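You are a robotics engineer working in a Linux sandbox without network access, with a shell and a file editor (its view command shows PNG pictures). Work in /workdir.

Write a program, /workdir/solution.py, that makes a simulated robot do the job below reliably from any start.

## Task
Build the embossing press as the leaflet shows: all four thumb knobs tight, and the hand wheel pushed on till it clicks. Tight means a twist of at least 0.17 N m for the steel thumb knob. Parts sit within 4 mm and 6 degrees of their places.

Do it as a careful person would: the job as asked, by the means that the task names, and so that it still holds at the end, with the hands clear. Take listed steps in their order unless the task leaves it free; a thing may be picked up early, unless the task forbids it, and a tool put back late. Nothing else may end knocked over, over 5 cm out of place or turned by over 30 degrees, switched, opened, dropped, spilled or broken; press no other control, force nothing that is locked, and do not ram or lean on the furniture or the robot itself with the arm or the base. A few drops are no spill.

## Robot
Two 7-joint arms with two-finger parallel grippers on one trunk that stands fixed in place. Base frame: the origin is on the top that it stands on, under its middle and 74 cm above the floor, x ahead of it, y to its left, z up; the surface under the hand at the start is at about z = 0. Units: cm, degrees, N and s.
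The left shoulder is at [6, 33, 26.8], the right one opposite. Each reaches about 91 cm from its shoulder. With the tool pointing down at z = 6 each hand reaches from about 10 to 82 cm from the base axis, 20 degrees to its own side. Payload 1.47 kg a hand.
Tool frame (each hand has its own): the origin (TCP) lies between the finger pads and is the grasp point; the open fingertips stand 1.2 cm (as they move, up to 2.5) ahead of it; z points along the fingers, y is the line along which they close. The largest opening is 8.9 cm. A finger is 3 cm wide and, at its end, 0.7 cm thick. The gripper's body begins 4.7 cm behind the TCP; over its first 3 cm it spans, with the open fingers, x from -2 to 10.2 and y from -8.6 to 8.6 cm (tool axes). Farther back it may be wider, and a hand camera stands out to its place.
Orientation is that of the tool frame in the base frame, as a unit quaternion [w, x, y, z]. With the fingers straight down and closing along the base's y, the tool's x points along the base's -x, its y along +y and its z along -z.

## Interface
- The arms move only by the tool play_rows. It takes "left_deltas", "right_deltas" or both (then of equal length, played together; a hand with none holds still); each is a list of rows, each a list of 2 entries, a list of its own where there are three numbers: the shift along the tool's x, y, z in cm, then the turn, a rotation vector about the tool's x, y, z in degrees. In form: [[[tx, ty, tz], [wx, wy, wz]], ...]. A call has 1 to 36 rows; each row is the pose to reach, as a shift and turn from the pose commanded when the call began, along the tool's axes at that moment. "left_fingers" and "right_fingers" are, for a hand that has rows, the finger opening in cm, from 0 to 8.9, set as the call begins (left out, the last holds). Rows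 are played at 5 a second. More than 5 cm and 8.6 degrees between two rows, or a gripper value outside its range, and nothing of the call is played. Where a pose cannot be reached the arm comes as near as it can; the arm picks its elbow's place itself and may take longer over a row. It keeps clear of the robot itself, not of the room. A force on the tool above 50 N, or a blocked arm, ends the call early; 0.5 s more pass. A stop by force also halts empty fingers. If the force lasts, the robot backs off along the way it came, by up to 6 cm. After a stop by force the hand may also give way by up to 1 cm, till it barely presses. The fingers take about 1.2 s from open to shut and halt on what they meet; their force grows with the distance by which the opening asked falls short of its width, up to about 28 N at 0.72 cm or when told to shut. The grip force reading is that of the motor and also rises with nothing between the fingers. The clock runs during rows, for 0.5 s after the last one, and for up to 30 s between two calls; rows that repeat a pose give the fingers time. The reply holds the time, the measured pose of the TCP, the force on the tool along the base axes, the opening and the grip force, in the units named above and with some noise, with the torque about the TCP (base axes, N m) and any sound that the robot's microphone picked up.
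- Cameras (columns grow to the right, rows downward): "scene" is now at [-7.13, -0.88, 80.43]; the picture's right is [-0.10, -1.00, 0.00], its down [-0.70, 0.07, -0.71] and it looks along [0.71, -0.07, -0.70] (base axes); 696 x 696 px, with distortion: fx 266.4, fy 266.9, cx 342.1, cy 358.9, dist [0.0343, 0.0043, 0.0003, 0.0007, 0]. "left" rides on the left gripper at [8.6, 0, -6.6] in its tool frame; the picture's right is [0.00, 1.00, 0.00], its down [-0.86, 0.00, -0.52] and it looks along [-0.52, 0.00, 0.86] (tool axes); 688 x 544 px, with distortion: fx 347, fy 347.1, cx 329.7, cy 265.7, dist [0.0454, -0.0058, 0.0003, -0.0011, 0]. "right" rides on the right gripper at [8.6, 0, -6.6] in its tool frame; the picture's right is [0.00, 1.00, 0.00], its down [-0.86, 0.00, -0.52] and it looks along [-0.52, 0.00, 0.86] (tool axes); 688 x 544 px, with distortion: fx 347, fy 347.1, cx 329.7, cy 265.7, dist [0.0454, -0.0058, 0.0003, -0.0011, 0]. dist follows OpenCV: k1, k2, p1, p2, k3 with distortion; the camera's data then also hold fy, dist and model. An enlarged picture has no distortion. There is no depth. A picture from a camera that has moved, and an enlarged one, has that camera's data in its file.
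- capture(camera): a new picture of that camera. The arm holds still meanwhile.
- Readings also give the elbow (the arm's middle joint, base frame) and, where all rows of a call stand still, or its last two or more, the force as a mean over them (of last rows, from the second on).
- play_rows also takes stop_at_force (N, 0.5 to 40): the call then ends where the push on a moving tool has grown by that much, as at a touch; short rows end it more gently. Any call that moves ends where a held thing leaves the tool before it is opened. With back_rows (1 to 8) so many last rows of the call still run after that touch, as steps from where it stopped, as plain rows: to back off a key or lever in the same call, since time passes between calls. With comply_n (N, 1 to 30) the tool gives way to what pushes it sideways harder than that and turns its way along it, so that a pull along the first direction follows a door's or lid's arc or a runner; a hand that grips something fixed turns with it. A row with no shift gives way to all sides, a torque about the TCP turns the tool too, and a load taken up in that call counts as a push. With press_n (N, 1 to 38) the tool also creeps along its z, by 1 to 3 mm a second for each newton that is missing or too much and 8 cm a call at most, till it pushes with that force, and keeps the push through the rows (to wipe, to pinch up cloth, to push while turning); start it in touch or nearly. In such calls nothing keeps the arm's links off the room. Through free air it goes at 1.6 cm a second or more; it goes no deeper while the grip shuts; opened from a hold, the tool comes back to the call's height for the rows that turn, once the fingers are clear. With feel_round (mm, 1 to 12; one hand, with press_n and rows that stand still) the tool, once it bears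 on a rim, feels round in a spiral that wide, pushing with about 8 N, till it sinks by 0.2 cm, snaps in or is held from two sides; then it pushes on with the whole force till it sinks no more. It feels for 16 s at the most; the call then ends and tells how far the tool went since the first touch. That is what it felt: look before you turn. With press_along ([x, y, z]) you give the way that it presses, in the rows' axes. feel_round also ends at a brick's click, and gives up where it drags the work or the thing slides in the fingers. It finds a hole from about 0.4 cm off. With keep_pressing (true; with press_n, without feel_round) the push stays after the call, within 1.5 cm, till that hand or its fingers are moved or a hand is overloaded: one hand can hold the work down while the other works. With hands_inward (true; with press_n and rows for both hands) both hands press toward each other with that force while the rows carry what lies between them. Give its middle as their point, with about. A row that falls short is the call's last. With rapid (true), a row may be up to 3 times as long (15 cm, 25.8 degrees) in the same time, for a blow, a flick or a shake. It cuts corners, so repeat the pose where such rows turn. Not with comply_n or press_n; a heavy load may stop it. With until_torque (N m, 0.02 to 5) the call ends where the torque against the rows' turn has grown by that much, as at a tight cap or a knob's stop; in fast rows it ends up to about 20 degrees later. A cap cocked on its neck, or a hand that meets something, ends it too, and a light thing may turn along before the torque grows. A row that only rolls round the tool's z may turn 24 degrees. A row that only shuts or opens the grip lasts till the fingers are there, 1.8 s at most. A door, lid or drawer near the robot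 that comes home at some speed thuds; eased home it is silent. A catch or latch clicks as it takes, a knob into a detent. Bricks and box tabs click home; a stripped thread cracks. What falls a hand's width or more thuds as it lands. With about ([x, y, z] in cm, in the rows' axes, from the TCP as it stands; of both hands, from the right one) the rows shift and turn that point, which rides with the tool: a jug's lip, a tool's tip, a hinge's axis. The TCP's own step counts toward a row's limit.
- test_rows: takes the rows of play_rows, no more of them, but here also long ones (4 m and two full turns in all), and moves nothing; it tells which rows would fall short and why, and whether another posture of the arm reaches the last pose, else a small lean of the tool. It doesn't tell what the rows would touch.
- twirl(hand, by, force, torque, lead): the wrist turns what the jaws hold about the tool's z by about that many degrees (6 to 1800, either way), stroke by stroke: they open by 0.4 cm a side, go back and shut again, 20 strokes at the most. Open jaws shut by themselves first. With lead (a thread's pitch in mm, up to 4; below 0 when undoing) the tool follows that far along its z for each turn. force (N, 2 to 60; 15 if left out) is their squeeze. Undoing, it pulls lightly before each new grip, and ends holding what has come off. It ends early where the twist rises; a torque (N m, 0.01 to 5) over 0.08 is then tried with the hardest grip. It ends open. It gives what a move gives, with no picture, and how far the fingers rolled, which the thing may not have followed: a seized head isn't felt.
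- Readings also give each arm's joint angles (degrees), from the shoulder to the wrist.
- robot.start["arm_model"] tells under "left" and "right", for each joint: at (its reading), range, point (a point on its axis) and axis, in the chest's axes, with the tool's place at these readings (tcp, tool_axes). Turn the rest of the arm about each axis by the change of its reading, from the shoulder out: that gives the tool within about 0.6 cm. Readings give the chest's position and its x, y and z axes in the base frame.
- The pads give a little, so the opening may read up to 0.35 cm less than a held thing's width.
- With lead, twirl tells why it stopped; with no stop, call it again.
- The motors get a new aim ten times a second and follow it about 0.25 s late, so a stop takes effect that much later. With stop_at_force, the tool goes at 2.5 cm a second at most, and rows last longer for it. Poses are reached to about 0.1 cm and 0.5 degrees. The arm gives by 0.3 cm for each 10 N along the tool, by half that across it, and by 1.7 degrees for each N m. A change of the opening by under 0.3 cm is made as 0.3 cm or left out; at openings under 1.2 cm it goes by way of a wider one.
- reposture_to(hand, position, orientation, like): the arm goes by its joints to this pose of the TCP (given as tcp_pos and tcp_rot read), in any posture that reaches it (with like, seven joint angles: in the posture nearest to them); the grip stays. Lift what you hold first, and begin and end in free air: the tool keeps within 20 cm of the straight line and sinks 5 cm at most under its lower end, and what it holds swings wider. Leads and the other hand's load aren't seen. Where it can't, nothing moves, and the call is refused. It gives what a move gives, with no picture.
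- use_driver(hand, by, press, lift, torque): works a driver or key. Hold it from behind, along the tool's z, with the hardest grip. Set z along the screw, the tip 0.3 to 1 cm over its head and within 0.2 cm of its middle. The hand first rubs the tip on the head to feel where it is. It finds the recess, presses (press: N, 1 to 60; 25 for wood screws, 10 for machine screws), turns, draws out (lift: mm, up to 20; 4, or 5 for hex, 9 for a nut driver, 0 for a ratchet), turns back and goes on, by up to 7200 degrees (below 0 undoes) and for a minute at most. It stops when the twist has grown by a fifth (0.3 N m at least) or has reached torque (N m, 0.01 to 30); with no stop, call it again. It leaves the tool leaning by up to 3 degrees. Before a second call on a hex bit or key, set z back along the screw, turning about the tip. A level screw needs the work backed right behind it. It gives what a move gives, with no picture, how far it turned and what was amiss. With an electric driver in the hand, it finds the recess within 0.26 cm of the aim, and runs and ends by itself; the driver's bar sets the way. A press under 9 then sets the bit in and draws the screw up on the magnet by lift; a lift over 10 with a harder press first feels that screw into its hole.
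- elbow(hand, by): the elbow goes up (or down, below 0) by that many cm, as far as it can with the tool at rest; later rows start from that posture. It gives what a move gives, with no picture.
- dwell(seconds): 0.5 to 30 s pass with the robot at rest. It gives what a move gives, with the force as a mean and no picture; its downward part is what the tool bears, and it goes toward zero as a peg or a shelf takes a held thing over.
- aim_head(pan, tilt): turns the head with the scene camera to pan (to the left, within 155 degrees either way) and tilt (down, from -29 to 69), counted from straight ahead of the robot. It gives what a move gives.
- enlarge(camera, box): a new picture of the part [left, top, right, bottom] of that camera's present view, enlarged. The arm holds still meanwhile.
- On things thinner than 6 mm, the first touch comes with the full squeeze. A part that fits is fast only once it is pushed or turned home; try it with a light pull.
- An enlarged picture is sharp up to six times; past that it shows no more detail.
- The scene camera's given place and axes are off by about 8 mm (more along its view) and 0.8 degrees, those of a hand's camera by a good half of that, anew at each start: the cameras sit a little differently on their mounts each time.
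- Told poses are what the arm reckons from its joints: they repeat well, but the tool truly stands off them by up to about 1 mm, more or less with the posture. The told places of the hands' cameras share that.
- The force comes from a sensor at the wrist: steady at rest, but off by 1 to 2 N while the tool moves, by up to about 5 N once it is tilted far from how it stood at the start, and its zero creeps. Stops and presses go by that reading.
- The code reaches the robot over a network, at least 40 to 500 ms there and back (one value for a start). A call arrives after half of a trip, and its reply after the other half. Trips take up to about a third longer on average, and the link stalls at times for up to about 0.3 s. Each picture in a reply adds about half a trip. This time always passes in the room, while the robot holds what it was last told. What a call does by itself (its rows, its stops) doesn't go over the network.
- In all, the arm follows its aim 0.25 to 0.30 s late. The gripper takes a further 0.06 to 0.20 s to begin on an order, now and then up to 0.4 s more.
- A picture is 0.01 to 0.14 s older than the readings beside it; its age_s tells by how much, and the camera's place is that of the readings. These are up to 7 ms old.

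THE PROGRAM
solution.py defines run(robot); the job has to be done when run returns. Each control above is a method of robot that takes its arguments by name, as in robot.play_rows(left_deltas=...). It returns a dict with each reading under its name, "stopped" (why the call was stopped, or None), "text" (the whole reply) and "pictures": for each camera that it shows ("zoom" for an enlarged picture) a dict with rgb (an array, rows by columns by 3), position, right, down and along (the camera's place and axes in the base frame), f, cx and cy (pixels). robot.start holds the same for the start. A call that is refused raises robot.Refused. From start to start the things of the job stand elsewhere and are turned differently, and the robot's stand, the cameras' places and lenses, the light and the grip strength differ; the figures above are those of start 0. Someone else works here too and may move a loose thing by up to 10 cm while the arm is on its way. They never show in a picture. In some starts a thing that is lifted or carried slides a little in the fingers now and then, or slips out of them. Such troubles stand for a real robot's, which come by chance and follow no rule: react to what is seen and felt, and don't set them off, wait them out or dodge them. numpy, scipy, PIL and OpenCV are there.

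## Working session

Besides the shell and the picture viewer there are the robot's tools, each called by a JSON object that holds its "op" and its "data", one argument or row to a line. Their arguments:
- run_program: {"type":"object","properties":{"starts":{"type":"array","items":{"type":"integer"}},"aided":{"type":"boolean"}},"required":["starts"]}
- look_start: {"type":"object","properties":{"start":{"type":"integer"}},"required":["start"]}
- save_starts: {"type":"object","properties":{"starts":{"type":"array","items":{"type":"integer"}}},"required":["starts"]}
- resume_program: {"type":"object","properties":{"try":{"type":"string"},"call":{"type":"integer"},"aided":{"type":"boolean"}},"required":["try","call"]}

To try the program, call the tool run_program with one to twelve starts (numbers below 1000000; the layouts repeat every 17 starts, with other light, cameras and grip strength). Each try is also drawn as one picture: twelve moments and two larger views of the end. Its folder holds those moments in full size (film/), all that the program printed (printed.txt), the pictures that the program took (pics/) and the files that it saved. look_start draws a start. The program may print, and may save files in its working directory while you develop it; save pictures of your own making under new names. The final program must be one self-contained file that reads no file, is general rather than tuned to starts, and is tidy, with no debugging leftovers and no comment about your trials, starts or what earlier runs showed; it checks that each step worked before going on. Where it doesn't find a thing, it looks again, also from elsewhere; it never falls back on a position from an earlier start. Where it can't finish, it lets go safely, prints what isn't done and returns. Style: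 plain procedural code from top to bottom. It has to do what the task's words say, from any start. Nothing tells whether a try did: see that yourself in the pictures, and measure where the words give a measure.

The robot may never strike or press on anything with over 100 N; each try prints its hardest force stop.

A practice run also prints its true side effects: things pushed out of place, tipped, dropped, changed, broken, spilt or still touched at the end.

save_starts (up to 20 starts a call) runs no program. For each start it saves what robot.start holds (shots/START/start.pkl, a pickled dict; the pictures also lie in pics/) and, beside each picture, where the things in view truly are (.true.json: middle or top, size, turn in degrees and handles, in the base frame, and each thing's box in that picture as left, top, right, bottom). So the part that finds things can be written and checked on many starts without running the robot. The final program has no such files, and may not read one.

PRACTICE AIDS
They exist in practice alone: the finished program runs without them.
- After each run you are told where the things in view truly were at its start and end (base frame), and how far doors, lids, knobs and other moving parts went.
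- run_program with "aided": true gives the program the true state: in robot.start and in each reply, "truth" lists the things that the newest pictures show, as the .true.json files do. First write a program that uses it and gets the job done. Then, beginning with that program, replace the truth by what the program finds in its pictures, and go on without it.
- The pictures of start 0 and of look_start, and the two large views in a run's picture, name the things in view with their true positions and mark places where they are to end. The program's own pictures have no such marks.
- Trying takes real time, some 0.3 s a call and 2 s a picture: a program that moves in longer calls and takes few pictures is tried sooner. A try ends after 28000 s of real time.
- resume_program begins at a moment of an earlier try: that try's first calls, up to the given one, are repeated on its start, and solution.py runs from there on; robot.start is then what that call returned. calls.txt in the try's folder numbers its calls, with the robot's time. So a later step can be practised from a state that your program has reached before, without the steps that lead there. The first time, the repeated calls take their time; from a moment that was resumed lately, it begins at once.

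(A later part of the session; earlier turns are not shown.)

{"op": "run_program", "data": {
  "starts": [77,76,80,81,82,83,84,85,86,87,94,97],
  "aided": true
}}

```text
start 77: the program ran to its end; ended at 1512 s after 505 calls; force stops 0; side effects: none; picture: runs/020_start77/film.png
truly, at the start (base frame, cm): lower bearing block middle [55.0, -6.5, 2.8], turned 90.0 degrees; tall bearing block middle [55.0, -12.5, 3.2], turned 90.0 degrees; pressure block middle [55.0, -18.5, 2.1], turned 90.0 degrees; feed table middle [57.0, 4.5, 3.7], turned 90.0 degrees; lower bearing block middle [55.0, 30.5, 2.8], turned 90.0 degrees; tall bearing block middle [55.0, 36.5, 3.2], turned 90.0 degrees; pressure block middle [55.0, 42.5, 2.1], turned 90.0 degrees; feed table middle [57.0, 19.5, 3.7], turned 90.0 degrees; steel roller middle [44.1, -15.2, 3.9], turned 180.0 degrees; rubber roller middle [37.1, -14.4, 3.9], turned 180.0 degrees; press bridge middle [36.0, 35.5, 3.2], turned 90.0 degrees; gear guard middle [55.0, -24.5, 5.5], turned 90.0 degrees; steel thumb knob middle [45.5, 28.5, 2.4], turned 90.0 degrees; steel thumb knob middle [45.5, 34.1, 2.4], turned 90.0 degrees; steel thumb knob middle [45.5, 39.7, 2.4], turned 90.0 degrees; steel thumb knob middle [45.5, 45.3, 2.4], turned 90.0 degrees
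truly, at the end (base frame, cm): lower bearing block middle [41.5, 5.3, 4.0], turned 90.0 degrees; tall bearing block middle [41.6, 5.4, 7.0], turned 90.0 degrees; pressure block middle [41.5, 5.4, 9.3], turned 90.0 degrees; feed table middle [46.1, 13.1, 4.9], turned 90.0 degrees; lower bearing block middle [41.5, 21.0, 4.0], turned 90.0 degrees; tall bearing block middle [41.5, 21.0, 7.0], turned 90.0 degrees; pressure block middle [41.6, 20.9, 9.3], turned 91.0 degrees; feed table middle [36.9, 13.1, 4.9], turned 91.0 degrees; steel roller middle [41.5, 12.4, 4.7], turned 180.0 degrees; rubber roller middle [41.5, 13.2, 8.1], turned 180.0 degrees; press bridge middle [41.6, 13.1, 11.6], turned 90.0 degrees; gear guard middle [41.5, 2.8, 6.7], turned 90.0 degrees; steel thumb knob middle [38.9, 5.4, 11.5], turned 145.0 degrees; steel thumb knob middle [44.1, 5.4, 11.5], turned -171.0 degrees; steel thumb knob middle [38.9, 21.0, 11.5], turned -157.0 degrees; steel thumb knob middle [44.1, 21.0, 11.5], turned -162.0 degrees
TIGHT (2.6, 7.8, 8) [-162.0] [-162.0] Mz 0.04 rolled 3.2
TIGHT (-2.6, 7.8, 8) [-153.0] [-157.0] Mz 0.05 rolled 13.9
TIGHT (2.6, -7.8, 8) [-171.0] [-171.0] Mz 0.15 rolled 13.2
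TIGHT (-2.6, -7.8, 8) [145.0] [145.0] Mz -0.04 rolled 11.6
The press is built.
calls 505 real 3259 cpu 52

start 76: the program ran to its end; ended at 1464 s after 588 calls; force stops 0; side effects: none; picture: runs/020_start76/film.png
truly, at the start (base frame, cm): lower bearing block middle [55.0, -26.5, 2.8], turned 90.0 degrees; tall bearing block middle [55.0, -32.5, 3.2], turned 90.0 degrees; pressure block middle [55.0, -38.5, 2.1], turned 90.0 degrees; feed table middle [57.0, -15.5, 3.7], turned 90.0 degrees; lower bearing block middle [55.0, 10.5, 2.8], turned 90.0 degrees; tall bearing block middle [55.0, 16.5, 3.2], turned 90.0 degrees; pressure block middle [55.0, 22.5, 2.1], turned 90.0 degrees; feed table middle [57.0, -0.5, 3.7], turned 90.0 degrees; steel roller middle [44.1, -35.2, 3.9], turned 180.0 degrees; rubber roller middle [37.1, -34.4, 3.9], turned 180.0 degrees; press bridge middle [36.0, 15.5, 3.2], turned 90.0 degrees; gear guard middle [55.0, -44.5, 5.5], turned 90.0 degrees; steel thumb knob middle [45.5, 8.5, 2.4], turned 90.0 degrees; steel thumb knob middle [45.5, 14.1, 2.4], turned 90.0 degrees; steel thumb knob middle [45.5, 19.7, 2.4], turned 90.0 degrees; steel thumb knob middle [45.5, 25.3, 2.4], turned 90.0 degrees
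truly, at the end (base frame, cm): lower bearing block middle [41.5, -14.6, 4.0], turned 90.0 degrees; tall bearing block middle [41.5, -14.6, 7.0], turned 90.0 degrees; pressure block middle [41.5, -14.6, 9.3], turned 90.0 degrees; feed table middle [46.1, -6.8, 4.9], turned 90.0 degrees; lower bearing block middle [41.5, 0.9, 4.0], turned 90.0 degrees; tall bearing block middle [41.6, 1.0, 7.0], turned 90.0 degrees; pressure block middle [41.5, 0.9, 9.3], turned 90.0 degrees; feed table middle [36.9, -6.9, 4.9], turned 90.0 degrees; steel roller middle [41.5, -7.5, 4.7], turned -180.0 degrees; rubber roller middle [41.5, -6.8, 8.1], turned 180.0 degrees; press bridge middle [41.5, -6.8, 11.6], turned 90.0 degrees; gear guard middle [41.5, -17.2, 6.7], turned 90.0 degrees; steel thumb knob middle [38.9, -14.6, 11.5], turned 125.0 degrees; steel thumb knob middle [44.1, -14.6, 11.5], turned 111.0 degrees; steel thumb knob middle [38.9, 1.0, 11.5], turned -178.0 degrees; steel thumb knob middle [44.1, 1.0, 11.5], turned 177.0 degrees
bridge: the part slipped out of the fingers
hand wheel: the part has slid too far in the fingers
TIGHT (2.6, 7.8, 8) [177.0] [177.0] Mz 0.05 rolled 13.9
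TIGHT (2.6, -7.8, 8) [111.0] [111.0] Mz 0.14 rolled 0.8
TIGHT (-2.6, -7.8, 8) [125.0] [125.0] Mz -0.08 rolled 0.2
TIGHT (-2.6, 7.8, 8) [-177.0] [-178.0] Mz 0.02 rolled 14.4
The press is built.
calls 588 real 2869 cpu 76

start 80: the program ran to its end; ended at 1497 s after 550 calls; force stops 0; side effects: none; picture: runs/020_start80/film.png
truly, at the start (base frame, cm): lower bearing block middle [55.0, -6.5, 2.8], turned 90.0 degrees; tall bearing block middle [55.0, -12.5, 3.2], turned 90.0 degrees; pressure block middle [55.0, -18.5, 2.1], turned 90.0 degrees; feed table middle [57.0, 4.5, 3.7], turned 90.0 degrees; lower bearing block middle [55.0, 30.5, 2.8], turned 90.0 degrees; tall bearing block middle [55.0, 36.5, 3.2], turned 90.0 degrees; pressure block middle [55.0, 42.5, 2.1], turned 90.0 degrees; feed table middle [57.0, 19.5, 3.7], turned 90.0 degrees; steel roller middle [44.1, -15.2, 3.9], turned 180.0 degrees; rubber roller middle [37.1, -14.4, 3.9], turned 180.0 degrees; press bridge middle [36.0, 35.5, 3.2], turned 90.0 degrees; gear guard middle [55.0, -24.5, 5.5], turned 90.0 degrees; steel thumb knob middle [45.5, 28.5, 2.4], turned 90.0 degrees; steel thumb knob middle [45.5, 34.1, 2.4], turned 90.0 degrees; steel thumb knob middle [45.5, 39.7, 2.4], turned 90.0 degrees; steel thumb knob middle [45.5, 45.3, 2.4], turned 90.0 degrees
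truly, at the end (base frame, cm): lower bearing block middle [41.5, 5.5, 4.0], turned 90.0 degrees; tall bearing block middle [41.5, 5.4, 7.0], turned 91.0 degrees; pressure block middle [41.6, 5.4, 9.3], turned 91.0 degrees; feed table middle [46.0, 13.3, 4.9], turned 90.0 degrees; lower bearing block middle [41.4, 21.1, 4.0], turned 91.0 degrees; tall bearing block middle [41.4, 21.0, 7.0], turned 90.0 degrees; pressure block middle [41.4, 21.1, 9.3], turned 90.0 degrees; feed table middle [36.8, 13.2, 4.9], turned 90.0 degrees; steel roller middle [41.5, 12.5, 4.7], turned -180.0 degrees; press bridge middle [41.5, 13.2, 11.6], turned 90.0 degrees; gear guard middle [41.4, 2.8, 6.7], turned 90.0 degrees; steel thumb knob middle [38.9, 5.4, 11.5], turned 144.0 degrees; steel thumb knob middle [44.1, 5.4, 11.5], turned -172.0 degrees; steel thumb knob middle [38.8, 21.0, 11.5], turned -153.0 degrees; steel thumb knob middle [44.0, 21.0, 11.5], turned -112.0 degrees; hand wheel middle [41.4, 23.7, 8.1], turned 1.0 degrees
feed table: the part slipped out of the fingers
thumb knob: the part slipped out of the fingers
TIGHT (2.6, -7.8, 8) [-172.0] [-172.0] Mz 0.12 rolled 13.4
TIGHT (-2.6, 7.8, 8) [-153.0] [-153.0] Mz -0.2 rolled -0.1
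TIGHT (-2.6, -7.8, 8) [144.0] [144.0] Mz 0.03 rolled 12.9
TIGHT (2.6, 7.8, 8) [-111.0] [-112.0] Mz -0.09 rolled 0.2
The press is built.
calls 550 real 2958 cpu 62

start 81: the program ran to its end; ended at 1399 s after 528 calls; force stops 0; side effects: none; picture: runs/020_start81/film.png
truly, at the start (base frame, cm): lower bearing block middle [55.0, -16.5, 2.8], turned 90.0 degrees; tall bearing block middle [55.0, -22.5, 3.2], turned 90.0 degrees; pressure block middle [55.0, -28.5, 2.1], turned 90.0 degrees; feed table middle [57.0, -5.5, 3.7], turned 90.0 degrees; lower bearing block middle [55.0, 20.5, 2.8], turned 90.0 degrees; tall bearing block middle [55.0, 26.5, 3.2], turned 90.0 degrees; pressure block middle [55.0, 32.5, 2.1], turned 90.0 degrees; feed table middle [57.0, 9.5, 3.7], turned 90.0 degrees; steel roller middle [44.1, -25.2, 3.9], turned 180.0 degrees; rubber roller middle [37.1, -24.4, 3.9], turned 180.0 degrees; press bridge middle [36.0, 25.5, 3.2], turned 90.0 degrees; gear guard middle [55.0, -34.5, 5.5], turned 90.0 degrees; steel thumb knob middle [45.5, 18.5, 2.4], turned 90.0 degrees; steel thumb knob middle [45.5, 24.1, 2.4], turned 90.0 degrees; steel thumb knob middle [45.5, 29.7, 2.4], turned 90.0 degrees; steel thumb knob middle [45.5, 35.3, 2.4], turned 90.0 degrees
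truly, at the end (base frame, cm): lower bearing block middle [41.6, -4.6, 4.0], turned 90.0 degrees; tall bearing block middle [41.6, -4.6, 7.0], turned 90.0 degrees; pressure block middle [41.5, -4.6, 9.3], turned 90.0 degrees; feed table middle [46.1, 3.1, 4.9], turned 89.0 degrees; lower bearing block middle [41.6, 11.0, 4.0], turned 91.0 degrees; tall bearing block middle [41.6, 11.1, 7.0], turned 90.0 degrees; pressure block middle [41.5, 11.0, 9.3], turned 91.0 degrees; feed table middle [36.9, 3.1, 4.9], turned 89.0 degrees; steel roller middle [41.6, 2.5, 4.7], turned 180.0 degrees; press bridge middle [41.6, 3.1, 11.6], turned 90.0 degrees; gear guard middle [41.6, -7.2, 6.7], turned 90.0 degrees; steel thumb knob middle [38.9, -4.6, 11.5], turned 134.0 degrees; steel thumb knob middle [44.1, -4.6, 11.5], turned 173.0 degrees; steel thumb knob middle [38.9, 11.0, 11.5], turned -170.0 degrees; steel thumb knob middle [44.1, 11.0, 11.5], turned -173.0 degrees; hand wheel middle [41.6, 13.7, 8.1], turned 0.0 degrees
TIGHT (-2.6, 7.8, 8) [-170.0] [-170.0] Mz -0.1 rolled 11.9
TIGHT (2.6, -7.8, 8) [173.0] [173.0] Mz -0.02 rolled 0.1
TIGHT (-2.6, -7.8, 8) [134.0] [134.0] Mz -0.09 rolled 0.3
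TIGHT (2.6, 7.8, 8) [-173.0] [-173.0] Mz 0.12 rolled 13.8
The press is built.
calls 528 real 2945 cpu 55

start 82: the program ran to its end; ended at 2005 s after 657 calls; force stops 0; side effects: ep guard on the floor; picture: runs/020_start82/film.png
truly, at the start (base frame, cm): lower bearing block middle [55.0, -26.5, 2.8], turned 90.0 degrees; tall bearing block middle [55.0, -32.5, 3.2], turned 90.0 degrees; pressure block middle [55.0, -38.5, 2.1], turned 90.0 degrees; feed table middle [57.0, -15.5, 3.7], turned 90.0 degrees; lower bearing block middle [55.0, 10.5, 2.8], turned 90.0 degrees; tall bearing block middle [55.0, 16.5, 3.2], turned 90.0 degrees; pressure block middle [55.0, 22.5, 2.1], turned 90.0 degrees; feed table middle [57.0, -0.5, 3.7], turned 90.0 degrees; steel roller middle [44.1, -35.2, 3.9], turned 180.0 degrees; rubber roller middle [37.1, -34.4, 3.9], turned 180.0 degrees; press bridge middle [36.0, 15.5, 3.2], turned 90.0 degrees; gear guard middle [55.0, -44.5, 5.5], turned 90.0 degrees; steel thumb knob middle [45.5, 8.5, 2.4], turned 90.0 degrees; steel thumb knob middle [45.5, 14.1, 2.4], turned 90.0 degrees; steel thumb knob middle [45.5, 19.7, 2.4], turned 90.0 degrees; steel thumb knob middle [45.5, 25.3, 2.4], turned 90.0 degrees
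truly, at the end (base frame, cm): lower bearing block middle [41.5, -14.6, 4.0], turned 90.0 degrees; tall bearing block middle [41.6, -14.6, 7.0], turned 90.0 degrees; pressure block middle [41.5, -14.5, 9.3], turned 90.0 degrees; feed table middle [46.1, -6.8, 4.9], turned 90.0 degrees; lower bearing block middle [41.6, 1.1, 4.0], turned 90.0 degrees; tall bearing block middle [41.5, 1.0, 7.0], turned 90.0 degrees; feed table middle [36.9, -6.9, 4.9], turned 90.0 degrees; steel roller middle [41.6, -7.5, 4.7], turned 180.0 degrees; rubber roller middle [41.6, -6.7, 8.1], turned -180.0 degrees; press bridge middle [41.5, -6.8, 11.6], turned 90.0 degrees; steel thumb knob middle [38.9, -14.6, 11.5], turned 118.0 degrees; steel thumb knob middle [44.1, -14.6, 11.5], turned 121.0 degrees; steel thumb knob middle [38.9, 1.0, 11.5], turned 173.0 degrees; steel thumb knob middle [44.1, 1.0, 11.5], turned 132.0 degrees; hand wheel middle [55.0, 27.8, 3.0], turned 90.0 degrees; press base middle [41.5, -8.3, 6.8], turned 90.0 degrees
bridge: the part slipped out of the fingers
thumb knob: the part slipped out of the fingers
gear guard: the part slipped out of the fingers
Stopped: the gear guard was not found. Not mounted: gear guard, hand wheel
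calls 657 real 3723 cpu 510

start 83: the program ran to its end; ended at 1489 s after 521 calls; force stops 0; side effects: none; picture: runs/020_start83/film.png
truly, at the start (base frame, cm): lower bearing block middle [55.0, -26.5, 2.8], turned 90.0 degrees; tall bearing block middle [55.0, -32.5, 3.2], turned 90.0 degrees; pressure block middle [55.0, -38.5, 2.1], turned 90.0 degrees; feed table middle [57.0, -15.5, 3.7], turned 90.0 degrees; lower bearing block middle [55.0, 10.5, 2.8], turned 90.0 degrees; tall bearing block middle [55.0, 16.5, 3.2], turned 90.0 degrees; pressure block middle [55.0, 22.5, 2.1], turned 90.0 degrees; feed table middle [57.0, -0.5, 3.7], turned 90.0 degrees; steel roller middle [44.1, -35.2, 3.9], turned 180.0 degrees; rubber roller middle [37.1, -34.4, 3.9], turned 180.0 degrees; press bridge middle [36.0, 15.5, 3.2], turned 90.0 degrees; gear guard middle [55.0, -44.5, 5.5], turned 90.0 degrees; steel thumb knob middle [45.5, 8.5, 2.4], turned 90.0 degrees; steel thumb knob middle [45.5, 14.1, 2.4], turned 90.0 degrees; steel thumb knob middle [45.5, 19.7, 2.4], turned 90.0 degrees; steel thumb knob middle [45.5, 25.3, 2.4], turned 90.0 degrees
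truly, at the end (base frame, cm): lower bearing block middle [41.5, -14.5, 4.0], turned 90.0 degrees; tall bearing block middle [41.5, -14.5, 7.0], turned 90.0 degrees; pressure block middle [41.6, -14.6, 9.3], turned 90.0 degrees; feed table middle [46.0, -6.8, 4.9], turned 90.0 degrees; lower bearing block middle [41.4, 1.0, 4.0], turned 90.0 degrees; tall bearing block middle [41.5, 1.0, 7.0], turned 90.0 degrees; pressure block middle [41.4, 1.1, 9.3], turned 90.0 degrees; feed table middle [36.9, -6.8, 4.9], turned 90.0 degrees; steel roller middle [41.5, -7.5, 4.7], turned -180.0 degrees; press bridge middle [41.4, -6.9, 11.6], turned 90.0 degrees; gear guard middle [41.6, -17.2, 6.7], turned 90.0 degrees; steel thumb knob middle [38.9, -14.6, 11.5], turned 123.0 degrees; steel thumb knob middle [44.1, -14.6, 11.5], turned 165.0 degrees; steel thumb knob middle [38.8, 1.0, 11.5], turned 165.0 degrees; steel thumb knob middle [44.0, 1.0, 11.5], turned 131.0 degrees; hand wheel middle [41.5, 3.8, 8.1], turned 0.0 degrees
TIGHT (-2.6, 7.8, 8) [166.0] [165.0] Mz -0.04 rolled 0.1
TIGHT (2.6, 7.8, 8) [132.0] [131.0] Mz -0.01 rolled 14.1
TIGHT (2.6, -7.8, 8) [165.0] [165.0] Mz 0.07 rolled 0.2
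TIGHT (-2.6, -7.8, 8) [123.0] [123.0] Mz 0.0 rolled 0.2
The press is built.
calls 521 real 3354 cpu 55

start 84: the program ran to its end; ended at 1341 s after 516 calls; force stops 0; side effects: none; picture: runs/020_start84/film.png
truly, at the start (base frame, cm): lower bearing block middle [55.0, -16.5, 2.8], turned 90.0 degrees; tall bearing block middle [55.0, -22.5, 3.2], turned 90.0 degrees; pressure block middle [55.0, -28.5, 2.1], turned 90.0 degrees; feed table middle [57.0, -5.5, 3.7], turned 90.0 degrees; lower bearing block middle [55.0, 20.5, 2.8], turned 90.0 degrees; tall bearing block middle [55.0, 26.5, 3.2], turned 90.0 degrees; pressure block middle [55.0, 32.5, 2.1], turned 90.0 degrees; feed table middle [57.0, 9.5, 3.7], turned 90.0 degrees; steel roller middle [44.1, -25.2, 3.9], turned 180.0 degrees; rubber roller middle [37.1, -24.4, 3.9], turned 180.0 degrees; press bridge middle [36.0, 25.5, 3.2], turned 90.0 degrees; gear guard middle [55.0, -34.5, 5.5], turned 90.0 degrees; steel thumb knob middle [45.5, 18.5, 2.4], turned 90.0 degrees; steel thumb knob middle [45.5, 24.1, 2.4], turned 90.0 degrees; steel thumb knob middle [45.5, 29.7, 2.4], turned 90.0 degrees; steel thumb knob middle [45.5, 35.3, 2.4], turned 90.0 degrees
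truly, at the end (base frame, cm): lower bearing block middle [41.5, -4.6, 4.0], turned 90.0 degrees; tall bearing block middle [41.5, -4.6, 7.0], turned 90.0 degrees; pressure block middle [41.5, -4.5, 9.3], turned 90.0 degrees; feed table middle [46.1, 3.2, 4.9], turned 89.0 degrees; lower bearing block middle [41.5, 11.0, 4.0], turned 90.0 degrees; tall bearing block middle [41.6, 11.1, 7.0], turned 90.0 degrees; pressure block middle [41.4, 10.9, 9.3], turned 90.0 degrees; feed table middle [36.9, 3.2, 4.9], turned 91.0 degrees; steel roller middle [41.5, 2.6, 4.7], turned -180.0 degrees; press bridge middle [41.5, 3.2, 11.6], turned 90.0 degrees; gear guard middle [41.5, -7.1, 6.7], turned 90.0 degrees; steel thumb knob middle [38.9, -4.6, 11.5], turned 127.0 degrees; steel thumb knob middle [44.1, -4.6, 11.5], turned 130.0 degrees; steel thumb knob middle [38.9, 11.0, 11.5], turned -179.0 degrees; steel thumb knob middle [44.1, 11.0, 11.5], turned 153.0 degrees; hand wheel middle [41.6, 13.8, 8.1], turned 0.0 degrees
TIGHT (2.6, 7.8, 8) [153.0] [153.0] Mz 0.07 rolled 3.7
TIGHT (-2.6, 7.8, 8) [-179.0] [-179.0] Mz -0.11 rolled 0.6
TIGHT (-2.6, -7.8, 8) [127.0] [127.0] Mz -0.07 rolled -0.0
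TIGHT (2.6, -7.8, 8) [130.0] [130.0] Mz 0.0 rolled 0.3
The press is built.
calls 516 real 2827 cpu 56

start 85: the program ran to its end; ended at 1599 s after 552 calls; force stops 0; side effects: none; picture: runs/020_start85/film.png
truly, at the start (base frame, cm): lower bearing block middle [55.0, -16.5, 2.8], turned 90.0 degrees; tall bearing block middle [55.0, -22.5, 3.2], turned 90.0 degrees; pressure block middle [55.0, -28.5, 2.1], turned 90.0 degrees; feed table middle [57.0, -5.5, 3.7], turned 90.0 degrees; lower bearing block middle [55.0, 20.5, 2.8], turned 90.0 degrees; tall bearing block middle [55.0, 26.5, 3.2], turned 90.0 degrees; pressure block middle [55.0, 32.5, 2.1], turned 90.0 degrees; feed table middle [57.0, 9.5, 3.7], turned 90.0 degrees; steel roller middle [44.1, -25.2, 3.9], turned 180.0 degrees; rubber roller middle [37.1, -24.4, 3.9], turned 180.0 degrees; press bridge middle [36.0, 25.5, 3.2], turned 90.0 degrees; gear guard middle [55.0, -34.5, 5.5], turned 90.0 degrees; steel thumb knob middle [45.5, 18.5, 2.4], turned 90.0 degrees; steel thumb knob middle [45.5, 24.1, 2.4], turned 90.0 degrees; steel thumb knob middle [45.5, 29.7, 2.4], turned 90.0 degrees; steel thumb knob middle [45.5, 35.3, 2.4], turned 90.0 degrees
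truly, at the end (base frame, cm): lower bearing block middle [41.5, -4.5, 4.0], turned 90.0 degrees; tall bearing block middle [41.5, -4.6, 7.0], turned 90.0 degrees; pressure block middle [41.6, -4.7, 9.3], turned 90.0 degrees; feed table middle [46.1, 3.2, 4.9], turned 90.0 degrees; lower bearing block middle [41.5, 11.1, 4.0], turned 90.0 degrees; tall bearing block middle [41.6, 11.0, 7.0], turned 90.0 degrees; pressure block middle [41.5, 11.0, 9.3], turned 90.0 degrees; feed table middle [36.9, 3.2, 4.9], turned 89.0 degrees; steel roller middle [41.5, 2.6, 4.7], turned -180.0 degrees; rubber roller middle [41.6, 3.2, 8.1], turned 180.0 degrees; press bridge middle [41.6, 3.2, 11.6], turned 90.0 degrees; gear guard middle [41.5, -7.2, 6.7], turned 90.0 degrees; steel thumb knob middle [38.9, -4.6, 11.5], turned 127.0 degrees; steel thumb knob middle [44.1, -4.6, 11.5], turned 172.0 degrees; steel thumb knob middle [38.9, 11.0, 11.5], turned -177.0 degrees; steel thumb knob middle [44.1, 11.0, 11.5], turned 150.0 degrees
gear guard: the part slipped out of the fingers
TIGHT (-2.6, 7.8, 8) [-177.0] [-177.0] Mz -0.07 rolled 14.2
TIGHT (2.6, 7.8, 8) [150.0] [150.0] Mz 0.13 rolled 6.4
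TIGHT (2.6, -7.8, 8) [172.0] [172.0] Mz -0.09 rolled 0.5
TIGHT (-2.6, -7.8, 8) [127.0] [127.0] Mz 0.04 rolled 0.3
The press is built.
calls 552 real 3211 cpu 62

start 86: the program ran to its end; ended at 1584 s after 565 calls; force stops 0; side effects: none; picture: runs/020_start86/film.png
truly, at the start (base frame, cm): lower bearing block middle [55.0, -26.5, 2.8], turned 90.0 degrees; tall bearing block middle [55.0, -32.5, 3.2], turned 90.0 degrees; pressure block middle [55.0, -38.5, 2.1], turned 90.0 degrees; feed table middle [57.0, -15.5, 3.7], turned 90.0 degrees; lower bearing block middle [55.0, 10.5, 2.8], turned 90.0 degrees; tall bearing block middle [55.0, 16.5, 3.2], turned 90.0 degrees; pressure block middle [55.0, 22.5, 2.1], turned 90.0 degrees; feed table middle [57.0, -0.5, 3.7], turned 90.0 degrees; steel roller middle [44.1, -35.2, 3.9], turned 180.0 degrees; rubber roller middle [37.1, -34.4, 3.9], turned 180.0 degrees; press bridge middle [36.0, 15.5, 3.2], turned 90.0 degrees; gear guard middle [55.0, -44.5, 5.5], turned 90.0 degrees; steel thumb knob middle [45.5, 8.5, 2.4], turned 90.0 degrees; steel thumb knob middle [45.5, 14.1, 2.4], turned 90.0 degrees; steel thumb knob middle [45.5, 19.7, 2.4], turned 90.0 degrees; steel thumb knob middle [45.5, 25.3, 2.4], turned 90.0 degrees
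truly, at the end (base frame, cm): lower bearing block middle [41.6, -14.6, 4.0], turned 90.0 degrees; tall bearing block middle [41.6, -14.5, 7.0], turned 90.0 degrees; pressure block middle [41.5, -14.6, 9.3], turned 90.0 degrees; feed table middle [46.1, -6.9, 4.9], turned 90.0 degrees; lower bearing block middle [41.6, 1.0, 4.0], turned 90.0 degrees; tall bearing block middle [41.6, 1.0, 7.0], turned 90.0 degrees; pressure block middle [41.4, 1.0, 9.3], turned 90.0 degrees; feed table middle [36.9, -6.8, 4.9], turned 90.0 degrees; steel roller middle [41.6, -7.5, 4.7], turned -180.0 degrees; press bridge middle [41.6, -6.9, 11.6], turned 90.0 degrees; gear guard middle [41.6, -17.2, 6.7], turned 90.0 degrees; steel thumb knob middle [38.9, -14.6, 11.5], turned 115.0 degrees; steel thumb knob middle [44.1, -14.6, 11.5], turned 116.0 degrees; steel thumb knob middle [38.9, 1.0, 11.5], turned 164.0 degrees; steel thumb knob middle [44.1, 1.0, 11.5], turned 170.0 degrees; hand wheel middle [41.6, 3.8, 8.1], turned 0.0 degrees
thumb knob: the part slipped out of the fingers
TIGHT (2.6, -7.8, 8) [117.0] [116.0] Mz -0.03 rolled -0.3
TIGHT (-2.6, 7.8, 8) [164.0] [164.0] Mz -0.19 rolled -0.2
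TIGHT (-2.6, -7.8, 8) [115.0] [115.0] Mz -0.19 rolled -0.0
TIGHT (2.6, 7.8, 8) [170.0] [170.0] Mz 0.0 rolled -0.3
The press is built.
calls 565 real 3077 cpu 66

start 87: the program ran to its end; ended at 1450 s after 538 calls; force stops 0; side effects: none; picture: runs/020_start87/film.png
truly, at the start (base frame, cm): lower bearing block middle [55.0, -16.5, 2.8], turned 90.0 degrees; tall bearing block middle [55.0, -22.5, 3.2], turned 90.0 degrees; pressure block middle [55.0, -28.5, 2.1], turned 90.0 degrees; feed table middle [57.0, -5.5, 3.7], turned 90.0 degrees; lower bearing block middle [55.0, 20.5, 2.8], turned 90.0 degrees; tall bearing block middle [55.0, 26.5, 3.2], turned 90.0 degrees; pressure block middle [55.0, 32.5, 2.1], turned 90.0 degrees; feed table middle [57.0, 9.5, 3.7], turned 90.0 degrees; steel roller middle [44.1, -25.2, 3.9], turned 180.0 degrees; rubber roller middle [37.1, -24.4, 3.9], turned 180.0 degrees; press bridge middle [36.0, 25.5, 3.2], turned 90.0 degrees; gear guard middle [55.0, -34.5, 5.5], turned 90.0 degrees; steel thumb knob middle [45.5, 18.5, 2.4], turned 90.0 degrees; steel thumb knob middle [45.5, 24.1, 2.4], turned 90.0 degrees; steel thumb knob middle [45.5, 29.7, 2.4], turned 90.0 degrees; steel thumb knob middle [45.5, 35.3, 2.4], turned 90.0 degrees
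truly, at the end (base frame, cm): lower bearing block middle [41.5, -4.6, 4.0], turned 90.0 degrees; tall bearing block middle [41.5, -4.6, 7.0], turned 90.0 degrees; pressure block middle [41.4, -4.7, 9.3], turned 90.0 degrees; feed table middle [46.1, 3.2, 4.9], turned 89.0 degrees; lower bearing block middle [41.5, 11.0, 4.0], turned 90.0 degrees; tall bearing block middle [41.6, 11.0, 7.0], turned 90.0 degrees; pressure block middle [41.5, 11.1, 9.3], turned 90.0 degrees; feed table middle [36.8, 3.1, 4.9], turned 90.0 degrees; steel roller middle [41.6, 2.5, 4.7], turned 180.0 degrees; press bridge middle [41.5, 3.1, 11.6], turned 90.0 degrees; gear guard middle [41.6, -7.2, 6.7], turned 90.0 degrees; steel thumb knob middle [38.9, -4.6, 11.5], turned 127.0 degrees; steel thumb knob middle [44.1, -4.6, 11.5], turned 132.0 degrees; steel thumb knob middle [38.9, 11.0, 11.5], turned -180.0 degrees; steel thumb knob middle [44.1, 11.0, 11.5], turned -162.0 degrees; hand wheel middle [41.6, 13.7, 8.1], turned 0.0 degrees
TIGHT (-2.6, 7.8, 8) [180.0] [180.0] Mz -0.07 rolled 0.5
TIGHT (2.6, -7.8, 8) [132.0] [132.0] Mz -0.03 rolled 0.2
TIGHT (2.6, 7.8, 8) [-162.0] [-162.0] Mz 0.14 rolled 3.4
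TIGHT (-2.6, -7.8, 8) [127.0] [127.0] Mz 0.05 rolled -0.0
The press is built.
calls 538 real 3205 cpu 62

start 94: the program ran to its end; ended at 207 s after 107 calls; force stops 0; side effects: embosser leaflet is still touched; picture: runs/020_start94/film.png
truly, at the start (base frame, cm): lower bearing block middle [55.0, -6.5, 2.8], turned 90.0 degrees; tall bearing block middle [55.0, -12.5, 3.2], turned 90.0 degrees; pressure block middle [55.0, -18.5, 2.1], turned 90.0 degrees; feed table middle [57.0, 4.5, 3.7], turned 90.0 degrees; lower bearing block middle [55.0, 30.5, 2.8], turned 90.0 degrees; tall bearing block middle [55.0, 36.5, 3.2], turned 90.0 degrees; pressure block middle [55.0, 42.5, 2.1], turned 90.0 degrees; feed table middle [57.0, 19.5, 3.7], turned 90.0 degrees; steel roller middle [44.1, -15.2, 3.9], turned 180.0 degrees; rubber roller middle [37.1, -14.4, 3.9], turned 180.0 degrees; press bridge middle [36.0, 35.5, 3.2], turned 90.0 degrees; gear guard middle [55.0, -24.5, 5.5], turned 90.0 degrees; steel thumb knob middle [45.5, 28.5, 2.4], turned 90.0 degrees; steel thumb knob middle [45.5, 34.1, 2.4], turned 90.0 degrees; steel thumb knob middle [45.5, 39.7, 2.4], turned 90.0 degrees; steel thumb knob middle [45.5, 45.3, 2.4], turned 90.0 degrees
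truly, at the end (base frame, cm): lower bearing block middle [53.6, -6.6, 2.8], turned 90.0 degrees; tall bearing block middle [55.0, -12.5, 3.2], turned 90.0 degrees; pressure block middle [55.0, -18.5, 2.1], turned 90.0 degrees; feed table middle [57.0, 4.5, 3.7], turned 90.0 degrees; lower bearing block middle [55.0, 30.5, 2.8], turned 90.0 degrees; tall bearing block middle [55.0, 36.5, 3.2], turned 90.0 degrees; pressure block middle [55.0, 42.5, 2.1], turned 90.0 degrees; feed table middle [57.0, 19.5, 3.7], turned 90.0 degrees; steel roller middle [44.1, -15.1, 3.9], turned 180.0 degrees; rubber roller middle [37.1, -14.3, 3.9], turned 180.0 degrees; press bridge middle [36.0, 35.5, 3.2], turned 90.0 degrees; gear guard middle [55.0, -24.5, 5.5], turned 90.0 degrees; steel thumb knob middle [45.5, 28.5, 2.4], turned 90.0 degrees; steel thumb knob middle [45.5, 34.1, 2.4], turned 90.0 degrees; steel thumb knob middle [45.5, 39.7, 2.4], turned 90.0 degrees; steel thumb knob middle [45.5, 45.3, 2.4], turned 90.0 degrees
Stopped: the right arm does not move. Not mounted: lower block, lower block, steel roller, feed table, feed table, tall block, tall block, rubber roller, pressure block, pressure block, bridge, thumb knob, thumb knob, thumb knob, thumb knob, gear guard, hand wheel
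calls 97 real 302 cpu 45

start 97: the program ran to its end; ended at 1599 s after 649 calls; force stops 0; side effects: none; picture: runs/020_start97/film.png
truly, at the start (base frame, cm): lower bearing block middle [55.0, -6.5, 2.8], turned 90.0 degrees; tall bearing block middle [55.0, -12.5, 3.2], turned 90.0 degrees; pressure block middle [55.0, -18.5, 2.1], turned 90.0 degrees; feed table middle [57.0, 4.5, 3.7], turned 90.0 degrees; lower bearing block middle [55.0, 30.5, 2.8], turned 90.0 degrees; tall bearing block middle [55.0, 36.5, 3.2], turned 90.0 degrees; pressure block middle [55.0, 42.5, 2.1], turned 90.0 degrees; feed table middle [57.0, 19.5, 3.7], turned 90.0 degrees; steel roller middle [44.1, -15.2, 3.9], turned 180.0 degrees; rubber roller middle [37.1, -14.4, 3.9], turned 180.0 degrees; press bridge middle [36.0, 35.5, 3.2], turned 90.0 degrees; gear guard middle [55.0, -24.5, 5.5], turned 90.0 degrees; steel thumb knob middle [45.5, 28.5, 2.4], turned 90.0 degrees; steel thumb knob middle [45.5, 34.1, 2.4], turned 90.0 degrees; steel thumb knob middle [45.5, 39.7, 2.4], turned 90.0 degrees; steel thumb knob middle [45.5, 45.3, 2.4], turned 90.0 degrees
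truly, at the end (base frame, cm): lower bearing block middle [41.5, 5.3, 4.0], turned 90.0 degrees; tall bearing block middle [41.5, 5.4, 7.0], turned 90.0 degrees; pressure block middle [41.5, 5.4, 9.3], turned 89.0 degrees; feed table middle [46.1, 13.1, 4.9], turned 90.0 degrees; lower bearing block middle [41.6, 21.0, 4.0], turned 91.0 degrees; tall bearing block middle [41.6, 21.0, 7.0], turned 90.0 degrees; pressure block middle [41.5, 21.0, 9.3], turned 90.0 degrees; feed table middle [36.9, 13.2, 4.9], turned 90.0 degrees; steel roller middle [41.5, 12.4, 4.7], turned 180.0 degrees; rubber roller middle [41.5, 13.2, 8.1], turned 180.0 degrees; press bridge middle [41.6, 13.1, 11.6], turned 90.0 degrees; gear guard middle [41.5, 2.8, 6.7], turned 90.0 degrees; steel thumb knob middle [38.9, 5.4, 11.5], turned 144.0 degrees; steel thumb knob middle [44.1, 5.4, 11.5], turned -178.0 degrees; steel thumb knob middle [38.9, 21.0, 11.5], turned -164.0 degrees; steel thumb knob middle [44.1, 21.0, 11.5], turned -138.0 degrees
lower block: the part slipped out of the fingers
thumb knob: the part slipped out of the fingers
gear guard: the part slipped out of the fingers
TIGHT (-2.6, 7.8, 8) [-164.0] [-164.0] Mz 0.11 rolled 5.5
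TIGHT (2.6, -7.8, 8) [-178.0] [-178.0] Mz -0.08 rolled 0.6
TIGHT (2.6, 7.8, 8) [-137.0] [-138.0] Mz -0.13 rolled 14.5
TIGHT (-2.6, -7.8, 8) [144.0] [144.0] Mz 0.03 rolled 12.3
The press is built.
calls 649 real 2929 cpu 120
```

```bash
cd /workdir/dev; grep -c leant ../runs/020*/log.txt | sed 's/.*start//; s/.log.txt//' | tr '\n' ' '; echo; sed -n '/> attempt/,$p' ../runs/020_start94/log.txt | sed -E 's/ M\[[^]]*\]//; s/orientation=\[[^]]*\]//; s/  +/ /g' | cut -c1-330 | head -50
```

```text
76:0 77:0 80:0 81:0 82:0 83:0 84:0 85:0 86:0 87:0 94:5 97:0 
> attempt lower block (0, -7.8, 0) STATE 41
 > plan 
 < plan lower block mount=True right w2.2 wide 4.2 tilt 0 held [ 0. -0. 4.2] r[-180. 0. -0.] cpu 33
 > take lower block
 #42 t93 r reposture_to position=[55.0, -6.5, 22.0] like=[28.39, 17.08, 0.0, 96.48, 0.01, 66.44, 28.38] -> [54.97 -6.53 21.93] rel[-0.1 0.2 -0.1] F[ 0.2 -0.1 -0.1] w8.87 g0.2 j[27 17 1 96 0 67 29] el[ 18. -27. 53.] 
 #43 t95 r fingers=4.2 deltas=4 -> [55.01 -6.49 12.17] rel[-0.1 -0.2 -0.1] F[ 0. -0.4 0.3] w4.25 g0.2 j[ 27 23 1 105 -1 52 29] el[ 20. -25. 52.] e[ 0.01 0.01 -0.03]
 #44 r capture
 fit [44] lower block share 0.92 [54.92 -6.53 1.5 ] r[0. 0.01 0.43] moved [-0.08 -0.03 0. ] [0. 0.01 0.41] err[-0.08 -0.03 0. ] true yaw 90.0 tilt 0
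 > all_in_place 
 < all_in_place True []
 #45 t96 r deltas=2 -> [54.9 -6.5 10.25] rel[-0.1 -0.2 0.5] F[0.1 0. 0.1] w4.25 g0.0 j[ 27 24 1 106 -1 49 29] el[ 21. -25. 51.] e[-0.02 0.03 0.05]
 #46 t99 r force=5 deltas=11 -> [54.97 -6.49 6.46] rel[-0. -0.1 0.5] F[ 0.1 -0.3 0.9] w4.25 g0.0 j[ 27 28 1 107 -1 44 29] el[ 22. -24. 50.] e[0.05 0.04 0.76] | stopped in row 11 (right hand): FORCE
 #47 t101 r deltas=5 -> [54.91 -6.51 12.24] rel[-0. -0.2 0.5] F[ 0. -0.1 0.1] w4.25 g0.1 j[ 27 23 2 105 -1 52 29] el[ 20. -26. 52.] e[-0.01 0.02 0.04]
 < take False lost False seat None
> find lower block STATE 47
 #48 t102 r deltas=4 -> [54.91 -6.49 22. ] rel[-0. -0.2 0.5] F[ 0. -0.4 0. ] w4.25 g0.1 j[27 17 2 97 -1 66 29] el[ 18. -27. 53.] e[-0.01 0.03 0.03]
 #49 t104 r reposture_to position=[48.92, -6.53, 21.0] like=[34.85, -1.68, -0.0, 126.88, -15.63, 40.93, 45.44] -> [48.91 -6.57 20.93] rel[ 0.1 -17.9 0. ] F[ 0.4 -0.4 0.1] w4.25 g0.1 j[ 32 -2 3 127 -15 41 45] el[ 10. -31. 56.] 
 #50 t106 r deltas=6 fingers=8.9 -> [48.86 -6.56 21.02] rel[ -0. -18.1 -0.1] F[ 0.1 -0.4 0.2] w8.87 g0.1 j[ 32 -2 3 127 -16 41 46] el[ 9. -31. 56.] e[-0.06 -0.02 0.03]
 #51 r capture
 #52 t109 r reposture_to position=[54.92, -6.53, 21.0] like=[28.41, 17.3, -0.0, 97.84, 0.01, 64.86, 128.41] -> [54.93 -6.57 20.95] rel[ 0.1 0.1 -100.3] F[ 0. -0.5 0. ] w8.87 g0.2 j[ 31 17 -3 98 1 65 128] el[ 18. -26. 53.] 
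 #53 r capture
 #54 t112 r reposture_to position=[54.92, -6.53, 21.0] like=[28.4, 17.31, -0.0, 97.82, 0.01, 64.87, 48.4] -> [54.9 -6.55 20.98] rel[ 0. 0.1 -19.7] F[-0.2 -0.1 0.1] w8.87 g0.1 j[27 17 2 98 0 65 48] el[ 18. -27. 53.] 
 #55 r capture
 #56 t115 r reposture_to position=[54.92, -6.53, 21.0] like=[28.41, 17.32, 0.0, 97.8, 0.01, 64.88, -31.59] -> [54.9 -6.55 20.95] rel[ 0. 0.1 60.2] F[ 0. -0.3 0.3] w8.87 g0.1 j[ 25 17 3 98 -1 65 -31] el[ 18. -27. 53.] 
 #57 r capture
 #58 t117 r reposture_to position=[54.92, -6.53, 21.0] like=[28.42, 17.31, -0.0, 97.82, 0.01, 64.87, -111.58] -> [54.91 -6.47 21. ] rel[ 0. 0. 140.1] F[ 0.2 -0.2 0.1] w8.87 g0.1 j[ 27 17 2 98 0 65 -111] el[ 18. -27. 53.] 
 #59 r capture
 > all_in_place 
 < all_in_place True ['lower block']
 search 51 lower block 0.70 [55.4 -3.5 1.5] [ 0. -0. -1.]
 spot [51, 53, 55, 57, 59] lower block share 0.83 [55.43 -3.5 1.57] r[ -0.17 -1.7 178.7 ] cpu 37
< find seat None [55.42 -3.53 1.5 ] r[ 0. 0. 178.71] tilt 0 err[ 0.02 -0.03 0. ] true yaw 89.0 tilt 0
> attempt lower block (0, -7.8, 0) STATE 59
 > plan 
 < plan lower block mount=False right w7.2 wide 8.6 tilt 0 held [0. 0. 2.09] r[ 127.28 -127.28 -0. ] cpu 39
 > take lower block
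 #60 t125 r reposture_to position=[55.42, -3.53, 22.0] like=[30.8, 20.77, 0.0, 91.25, 0.01, 67.99, -57.9] -> [55.4 -3.52 22.02] rel[ 0. 0. 88.9] F[-0.2 -0.2 -0.1] w8.87 g0.1 j[ 33 21 -3 91 1 68 -59] el[ 19. -25. 52.] 
 #61 t127 r fingers=8.6 deltas=5 -> [55.4 -3.48 10.09] rel[ 0.1 0.1 88.7] F[-0.1 0.1 0.1] w8.6 g0.1 j[ 32 28 -2 101 1 51 -59] el[ 22. -23. 50.] e[-0.02 0.05 -0. ]
 #62 r capture
 fit [62] lower block share 0.88 [55.38 -3.63 1.5 ] r[ 0. -0.02 178.54] moved [-0.04 -0.1 0. ] [ 0.01 0. -0.17] err[-0.02 -0.13 0. ] true yaw 89.0 tilt 0
 > all_in_place 
 < all_in_place True []
 #63 t129 r deltas=2 -> [55.4 -3.66 8.03] rel[ 0.1 -0. 88.6] F[0.2 0.1 0. ] w8.6 g0.0 j[ 32 30 -2 102 1 49 -59] el[ 22. -23. 50.] e[ 0.02 -0.03 -0.06]
 #64 t132 r force=5 deltas=11 -> [55.37 -3.69 3.58] rel[ 0. 0.1 88.7] F[0. 0. 0.2] w8.6 g0.1 j[ 32 34 -1 103 1 43 -59] el[ 24. -22. 48.] e[-0.01 -0.06 -0.01]
 #65 r capture
 fit [65] lower block share 0.85 [55.31 -3.73 1.5 ] r[ 0. -0.03 178.22] moved [-0.08 -0.1 0. ] [ 0. 0. -0.33] err[-0.09 -0.23 0. ] true yaw 89.0 tilt 0
 #66 t134 r deltas=4 fingers=6.3 -> [55.38 -3.69 3.62] rel[ 0. 0. 88.5] F[ 0.2 -0.2 0.6] w7.2 g23.8 j[ 32 34 -1 103 1 43 -59] el[ 24. -22. 48.] e[-0. -0.05 0.03]
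 < take True lost False seat None
 > set_down lower block
 #67 t136 r force=12 deltas=5 -> [55.39 -3.62 6.62] rel[ 0.1 0.1 88.7] F[ 0. 0. -0.5] w7.2 g23.9 j[ 32 31 -1 102 1 47 -58] el[ 23. -23. 49.] e[0.01 0.02 0.03]
```

```bash
cd /workdir/dev; sed -n '/> attempt gear guard/,$p' ../runs/020_start82/log.txt | sed -E 's/ M\[[^]]*\]//; s/orientation=\[[^]]*\]//; s/  +/ /g' | cut -c1-260 | head -26; for r in 020_start85 020_start97; do sed -n '/> attempt gear guard/,$p' ../runs/$r/log.txt | grep -E "left the tool|< find" | sed -E 's/ M\[[^]]*\]//; s/  +/ /g' | cut -c1-250; done
```

```text
> attempt gear guard (0, -10.4, 0) STATE 503
 > plan 
 < plan gear guard mount=True right w5.2 wide 7.2 tilt 0 held [-0.5 0. 8.23] r[ 127.28 -127.28 -0. ] cpu 74
 > take gear guard
 #504 t1356 l reposture_to position=[51.0, 26.8, 32.0] like=[12.0, -12.92, -3.1, 118.15, -2.48, 64.88, 9.79] -> [51.04 26.81 31.96] rel[ 0.1 -9.9 0.2] F[1. 0.6 0.8] w3.23 g0.1 j[ 10 -13 -1 118 -2 65 10] el[ 5. 33. 56.] 
 #505 t1359 r reposture_to position=[54.95, -45.16, 22.0] like=[12.0, 7.76, -27.31, 109.93, 3.99, 63.2, 72.02] -> [ 54.94 -45.18 22.05] rel[ 0.1 -0.1 -89.1] F[ 0.2 -0.1 -0.1] w8.84 g0.0 j[ 12 8 -28 110 4 63 72] el[ 15. -34. 55.] 
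 #506 t1360 r fingers=7.2 deltas=3 -> [ 54.93 -45.18 16.18] rel[ 0. 0.1 -89. ] F[ 0.1 0.2 -0.4] w7.16 g0.1 j[ 11 12 -27 115 7 54 70] el[ 17. -33. 54.] e[-0.02 -0.02 -0.05]
 #507 r capture
 fit [507] gear guard share 0.99 [ 54.94 -44.52 1.5 ] r[ 0.01 -0.02 -0.12] moved [0. 0.14 0. ] [ 0. 0. -1.18] err[-0.06 -0.02 0. ] true yaw 90.0 tilt 0
 > all_in_place 
 < all_in_place True []
 #508 t1361 r deltas=2 -> [ 54.9 -44.99 14.26] rel[ 0.1 0.1 -90. ] F[ 0.4 -0.1 0. ] w7.16 g0.1 j[ 11 13 -26 117 8 52 71] el[ 18. -33. 54.] e[-0.04 0.03 0.03]
 #509 t1364 r force=5 deltas=11 -> [ 54.96 -45.02 9.74] rel[ 0.1 0.1 -90. ] F[ 0.4 0. -0.1] w7.16 g0.0 j[ 10 18 -25 119 11 45 69] el[ 20. -33. 53.] e[ 0.02 -0. 0.01]
 #510 r capture
 fit [510] gear guard share 1.00 [ 54.93 -44.46 1.51] r[-0. -0.02 -0.17] moved [-0.01 0.06 0.01] [-0.01 -0. -0.05] err[-0.07 0.04 0.01] true yaw 90.0 tilt 0
 #511 t1367 r deltas=5 fingers=4.3 -> [ 54.96 -45.01 9.75] rel[ 0.1 0.1 -90. ] F[ 0.4 -0.1 0.1] w5.21 g25.8 j[ 10 18 -25 119 11 45 69] el[ 20. -33. 53.] e[0.02 0.01 0.02]
 < take True lost False seat None
 #512 t1369 r force=12 deltas=5 -> [ 54.97 -45.04 12.75] rel[ 0.1 0.1 -90. ] F[ 0.2 -0.1 -0.9] w5.21 g26.0 j[ 11 15 -26 118 9 49 70] el[ 18. -33. 54.] e[ 0.03 -0.02 0.02]
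 #513 t1371 r deltas=7 -> [ 53.83 -42.83 22.96] rel[ 0. 0. -90.] F[ 0. 0. -0.5] w4.22 g0.1 j[ 13 4 -26 113 2 64 77] el[ 13. -34. 56.] e[ 3.39 -6.77 0.03] | stopped in row 4 (right hand): the held thing left the tool; the commanded pose is now the measured one
 PRINT gear guard: the part slipped out of the fingers
 > clear_hand gear guard
 #514 t1372 r deltas=4 fingers=5.8 -> [ 53.87 -42.79 22.97] rel[ 0. 0. -90.] F[ 0.2 -0.1 -0.3] w5.78 g0.0 j[ 13 4 -26 112 2 64 77] el[ 13. -34. 56.] e[0.04 0.04 0.01] | heard: thud, thud
 #515 t1374 r deltas=6 -> [ 53.82 -42.84 29.97] rel[ 0. 0. -90.] F[ 0.3 0. -0.5] w5.78 g0.1 j[ 13 2 -25 103 1 75 78] el[ 12. -34. 56.] e[-0.01 -0.01 0.01]
 < clear_hand None lost True seat None
> find gear guard STATE 515
 #516 t1377 r reposture_to position=[47.83, -42.49, 21.0] like=[12.0, -19.75, -25.87, 144.12, -7.15, 36.38, -8.74] -> [ 47.87 -42.5 20.98] rel[ 0.1 -17.9 0.3] F[ 0.3 0.1 -0.6] w5.78 g0.0 j[ 12 -20 -25 144 -7 36 -9] el[ 1. -36. 56.] 
 #453 t1410 r force=12 deltas=5 -> [ 54.96 -34.91 12.78] rel[ 0.1 -0. -90. ] F[-0.6 -0.7 -0.2] w4.23 g0.1 j[ 12 11 -15 121 4 48 85] el[ 17. -32. 54.] e[0.02 0. 0.04] | stopped in row 5 (right hand): the held thing left the tool; the commanded pose is
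< find seat None [ 54.98 -34.08 1.5 ] r[0. 0. 0.05] tilt 0 err[-0.12 0.12 0. ] true yaw 90.0 tilt 0
 #550 t1411 r force=12 deltas=5 -> [ 55.04 -25.15 12.7 ] rel[ -0.1 0.1 -90.6] F[ 0.1 -0.3 0.2] w4.25 g0.2 j[ 10 12 -1 119 0 49 100] el[ 17. -31. 54.] e[-0. 0.04 -0.03] | stopped in row 5 (right hand): the held thing left the tool; the commanded pose 
< find seat None [ 55.03 -24.72 1.5 ] r[ 0. 0. -0.15] tilt 0 err[-0.07 -0.22 0. ] true yaw 90.0 tilt 0
```

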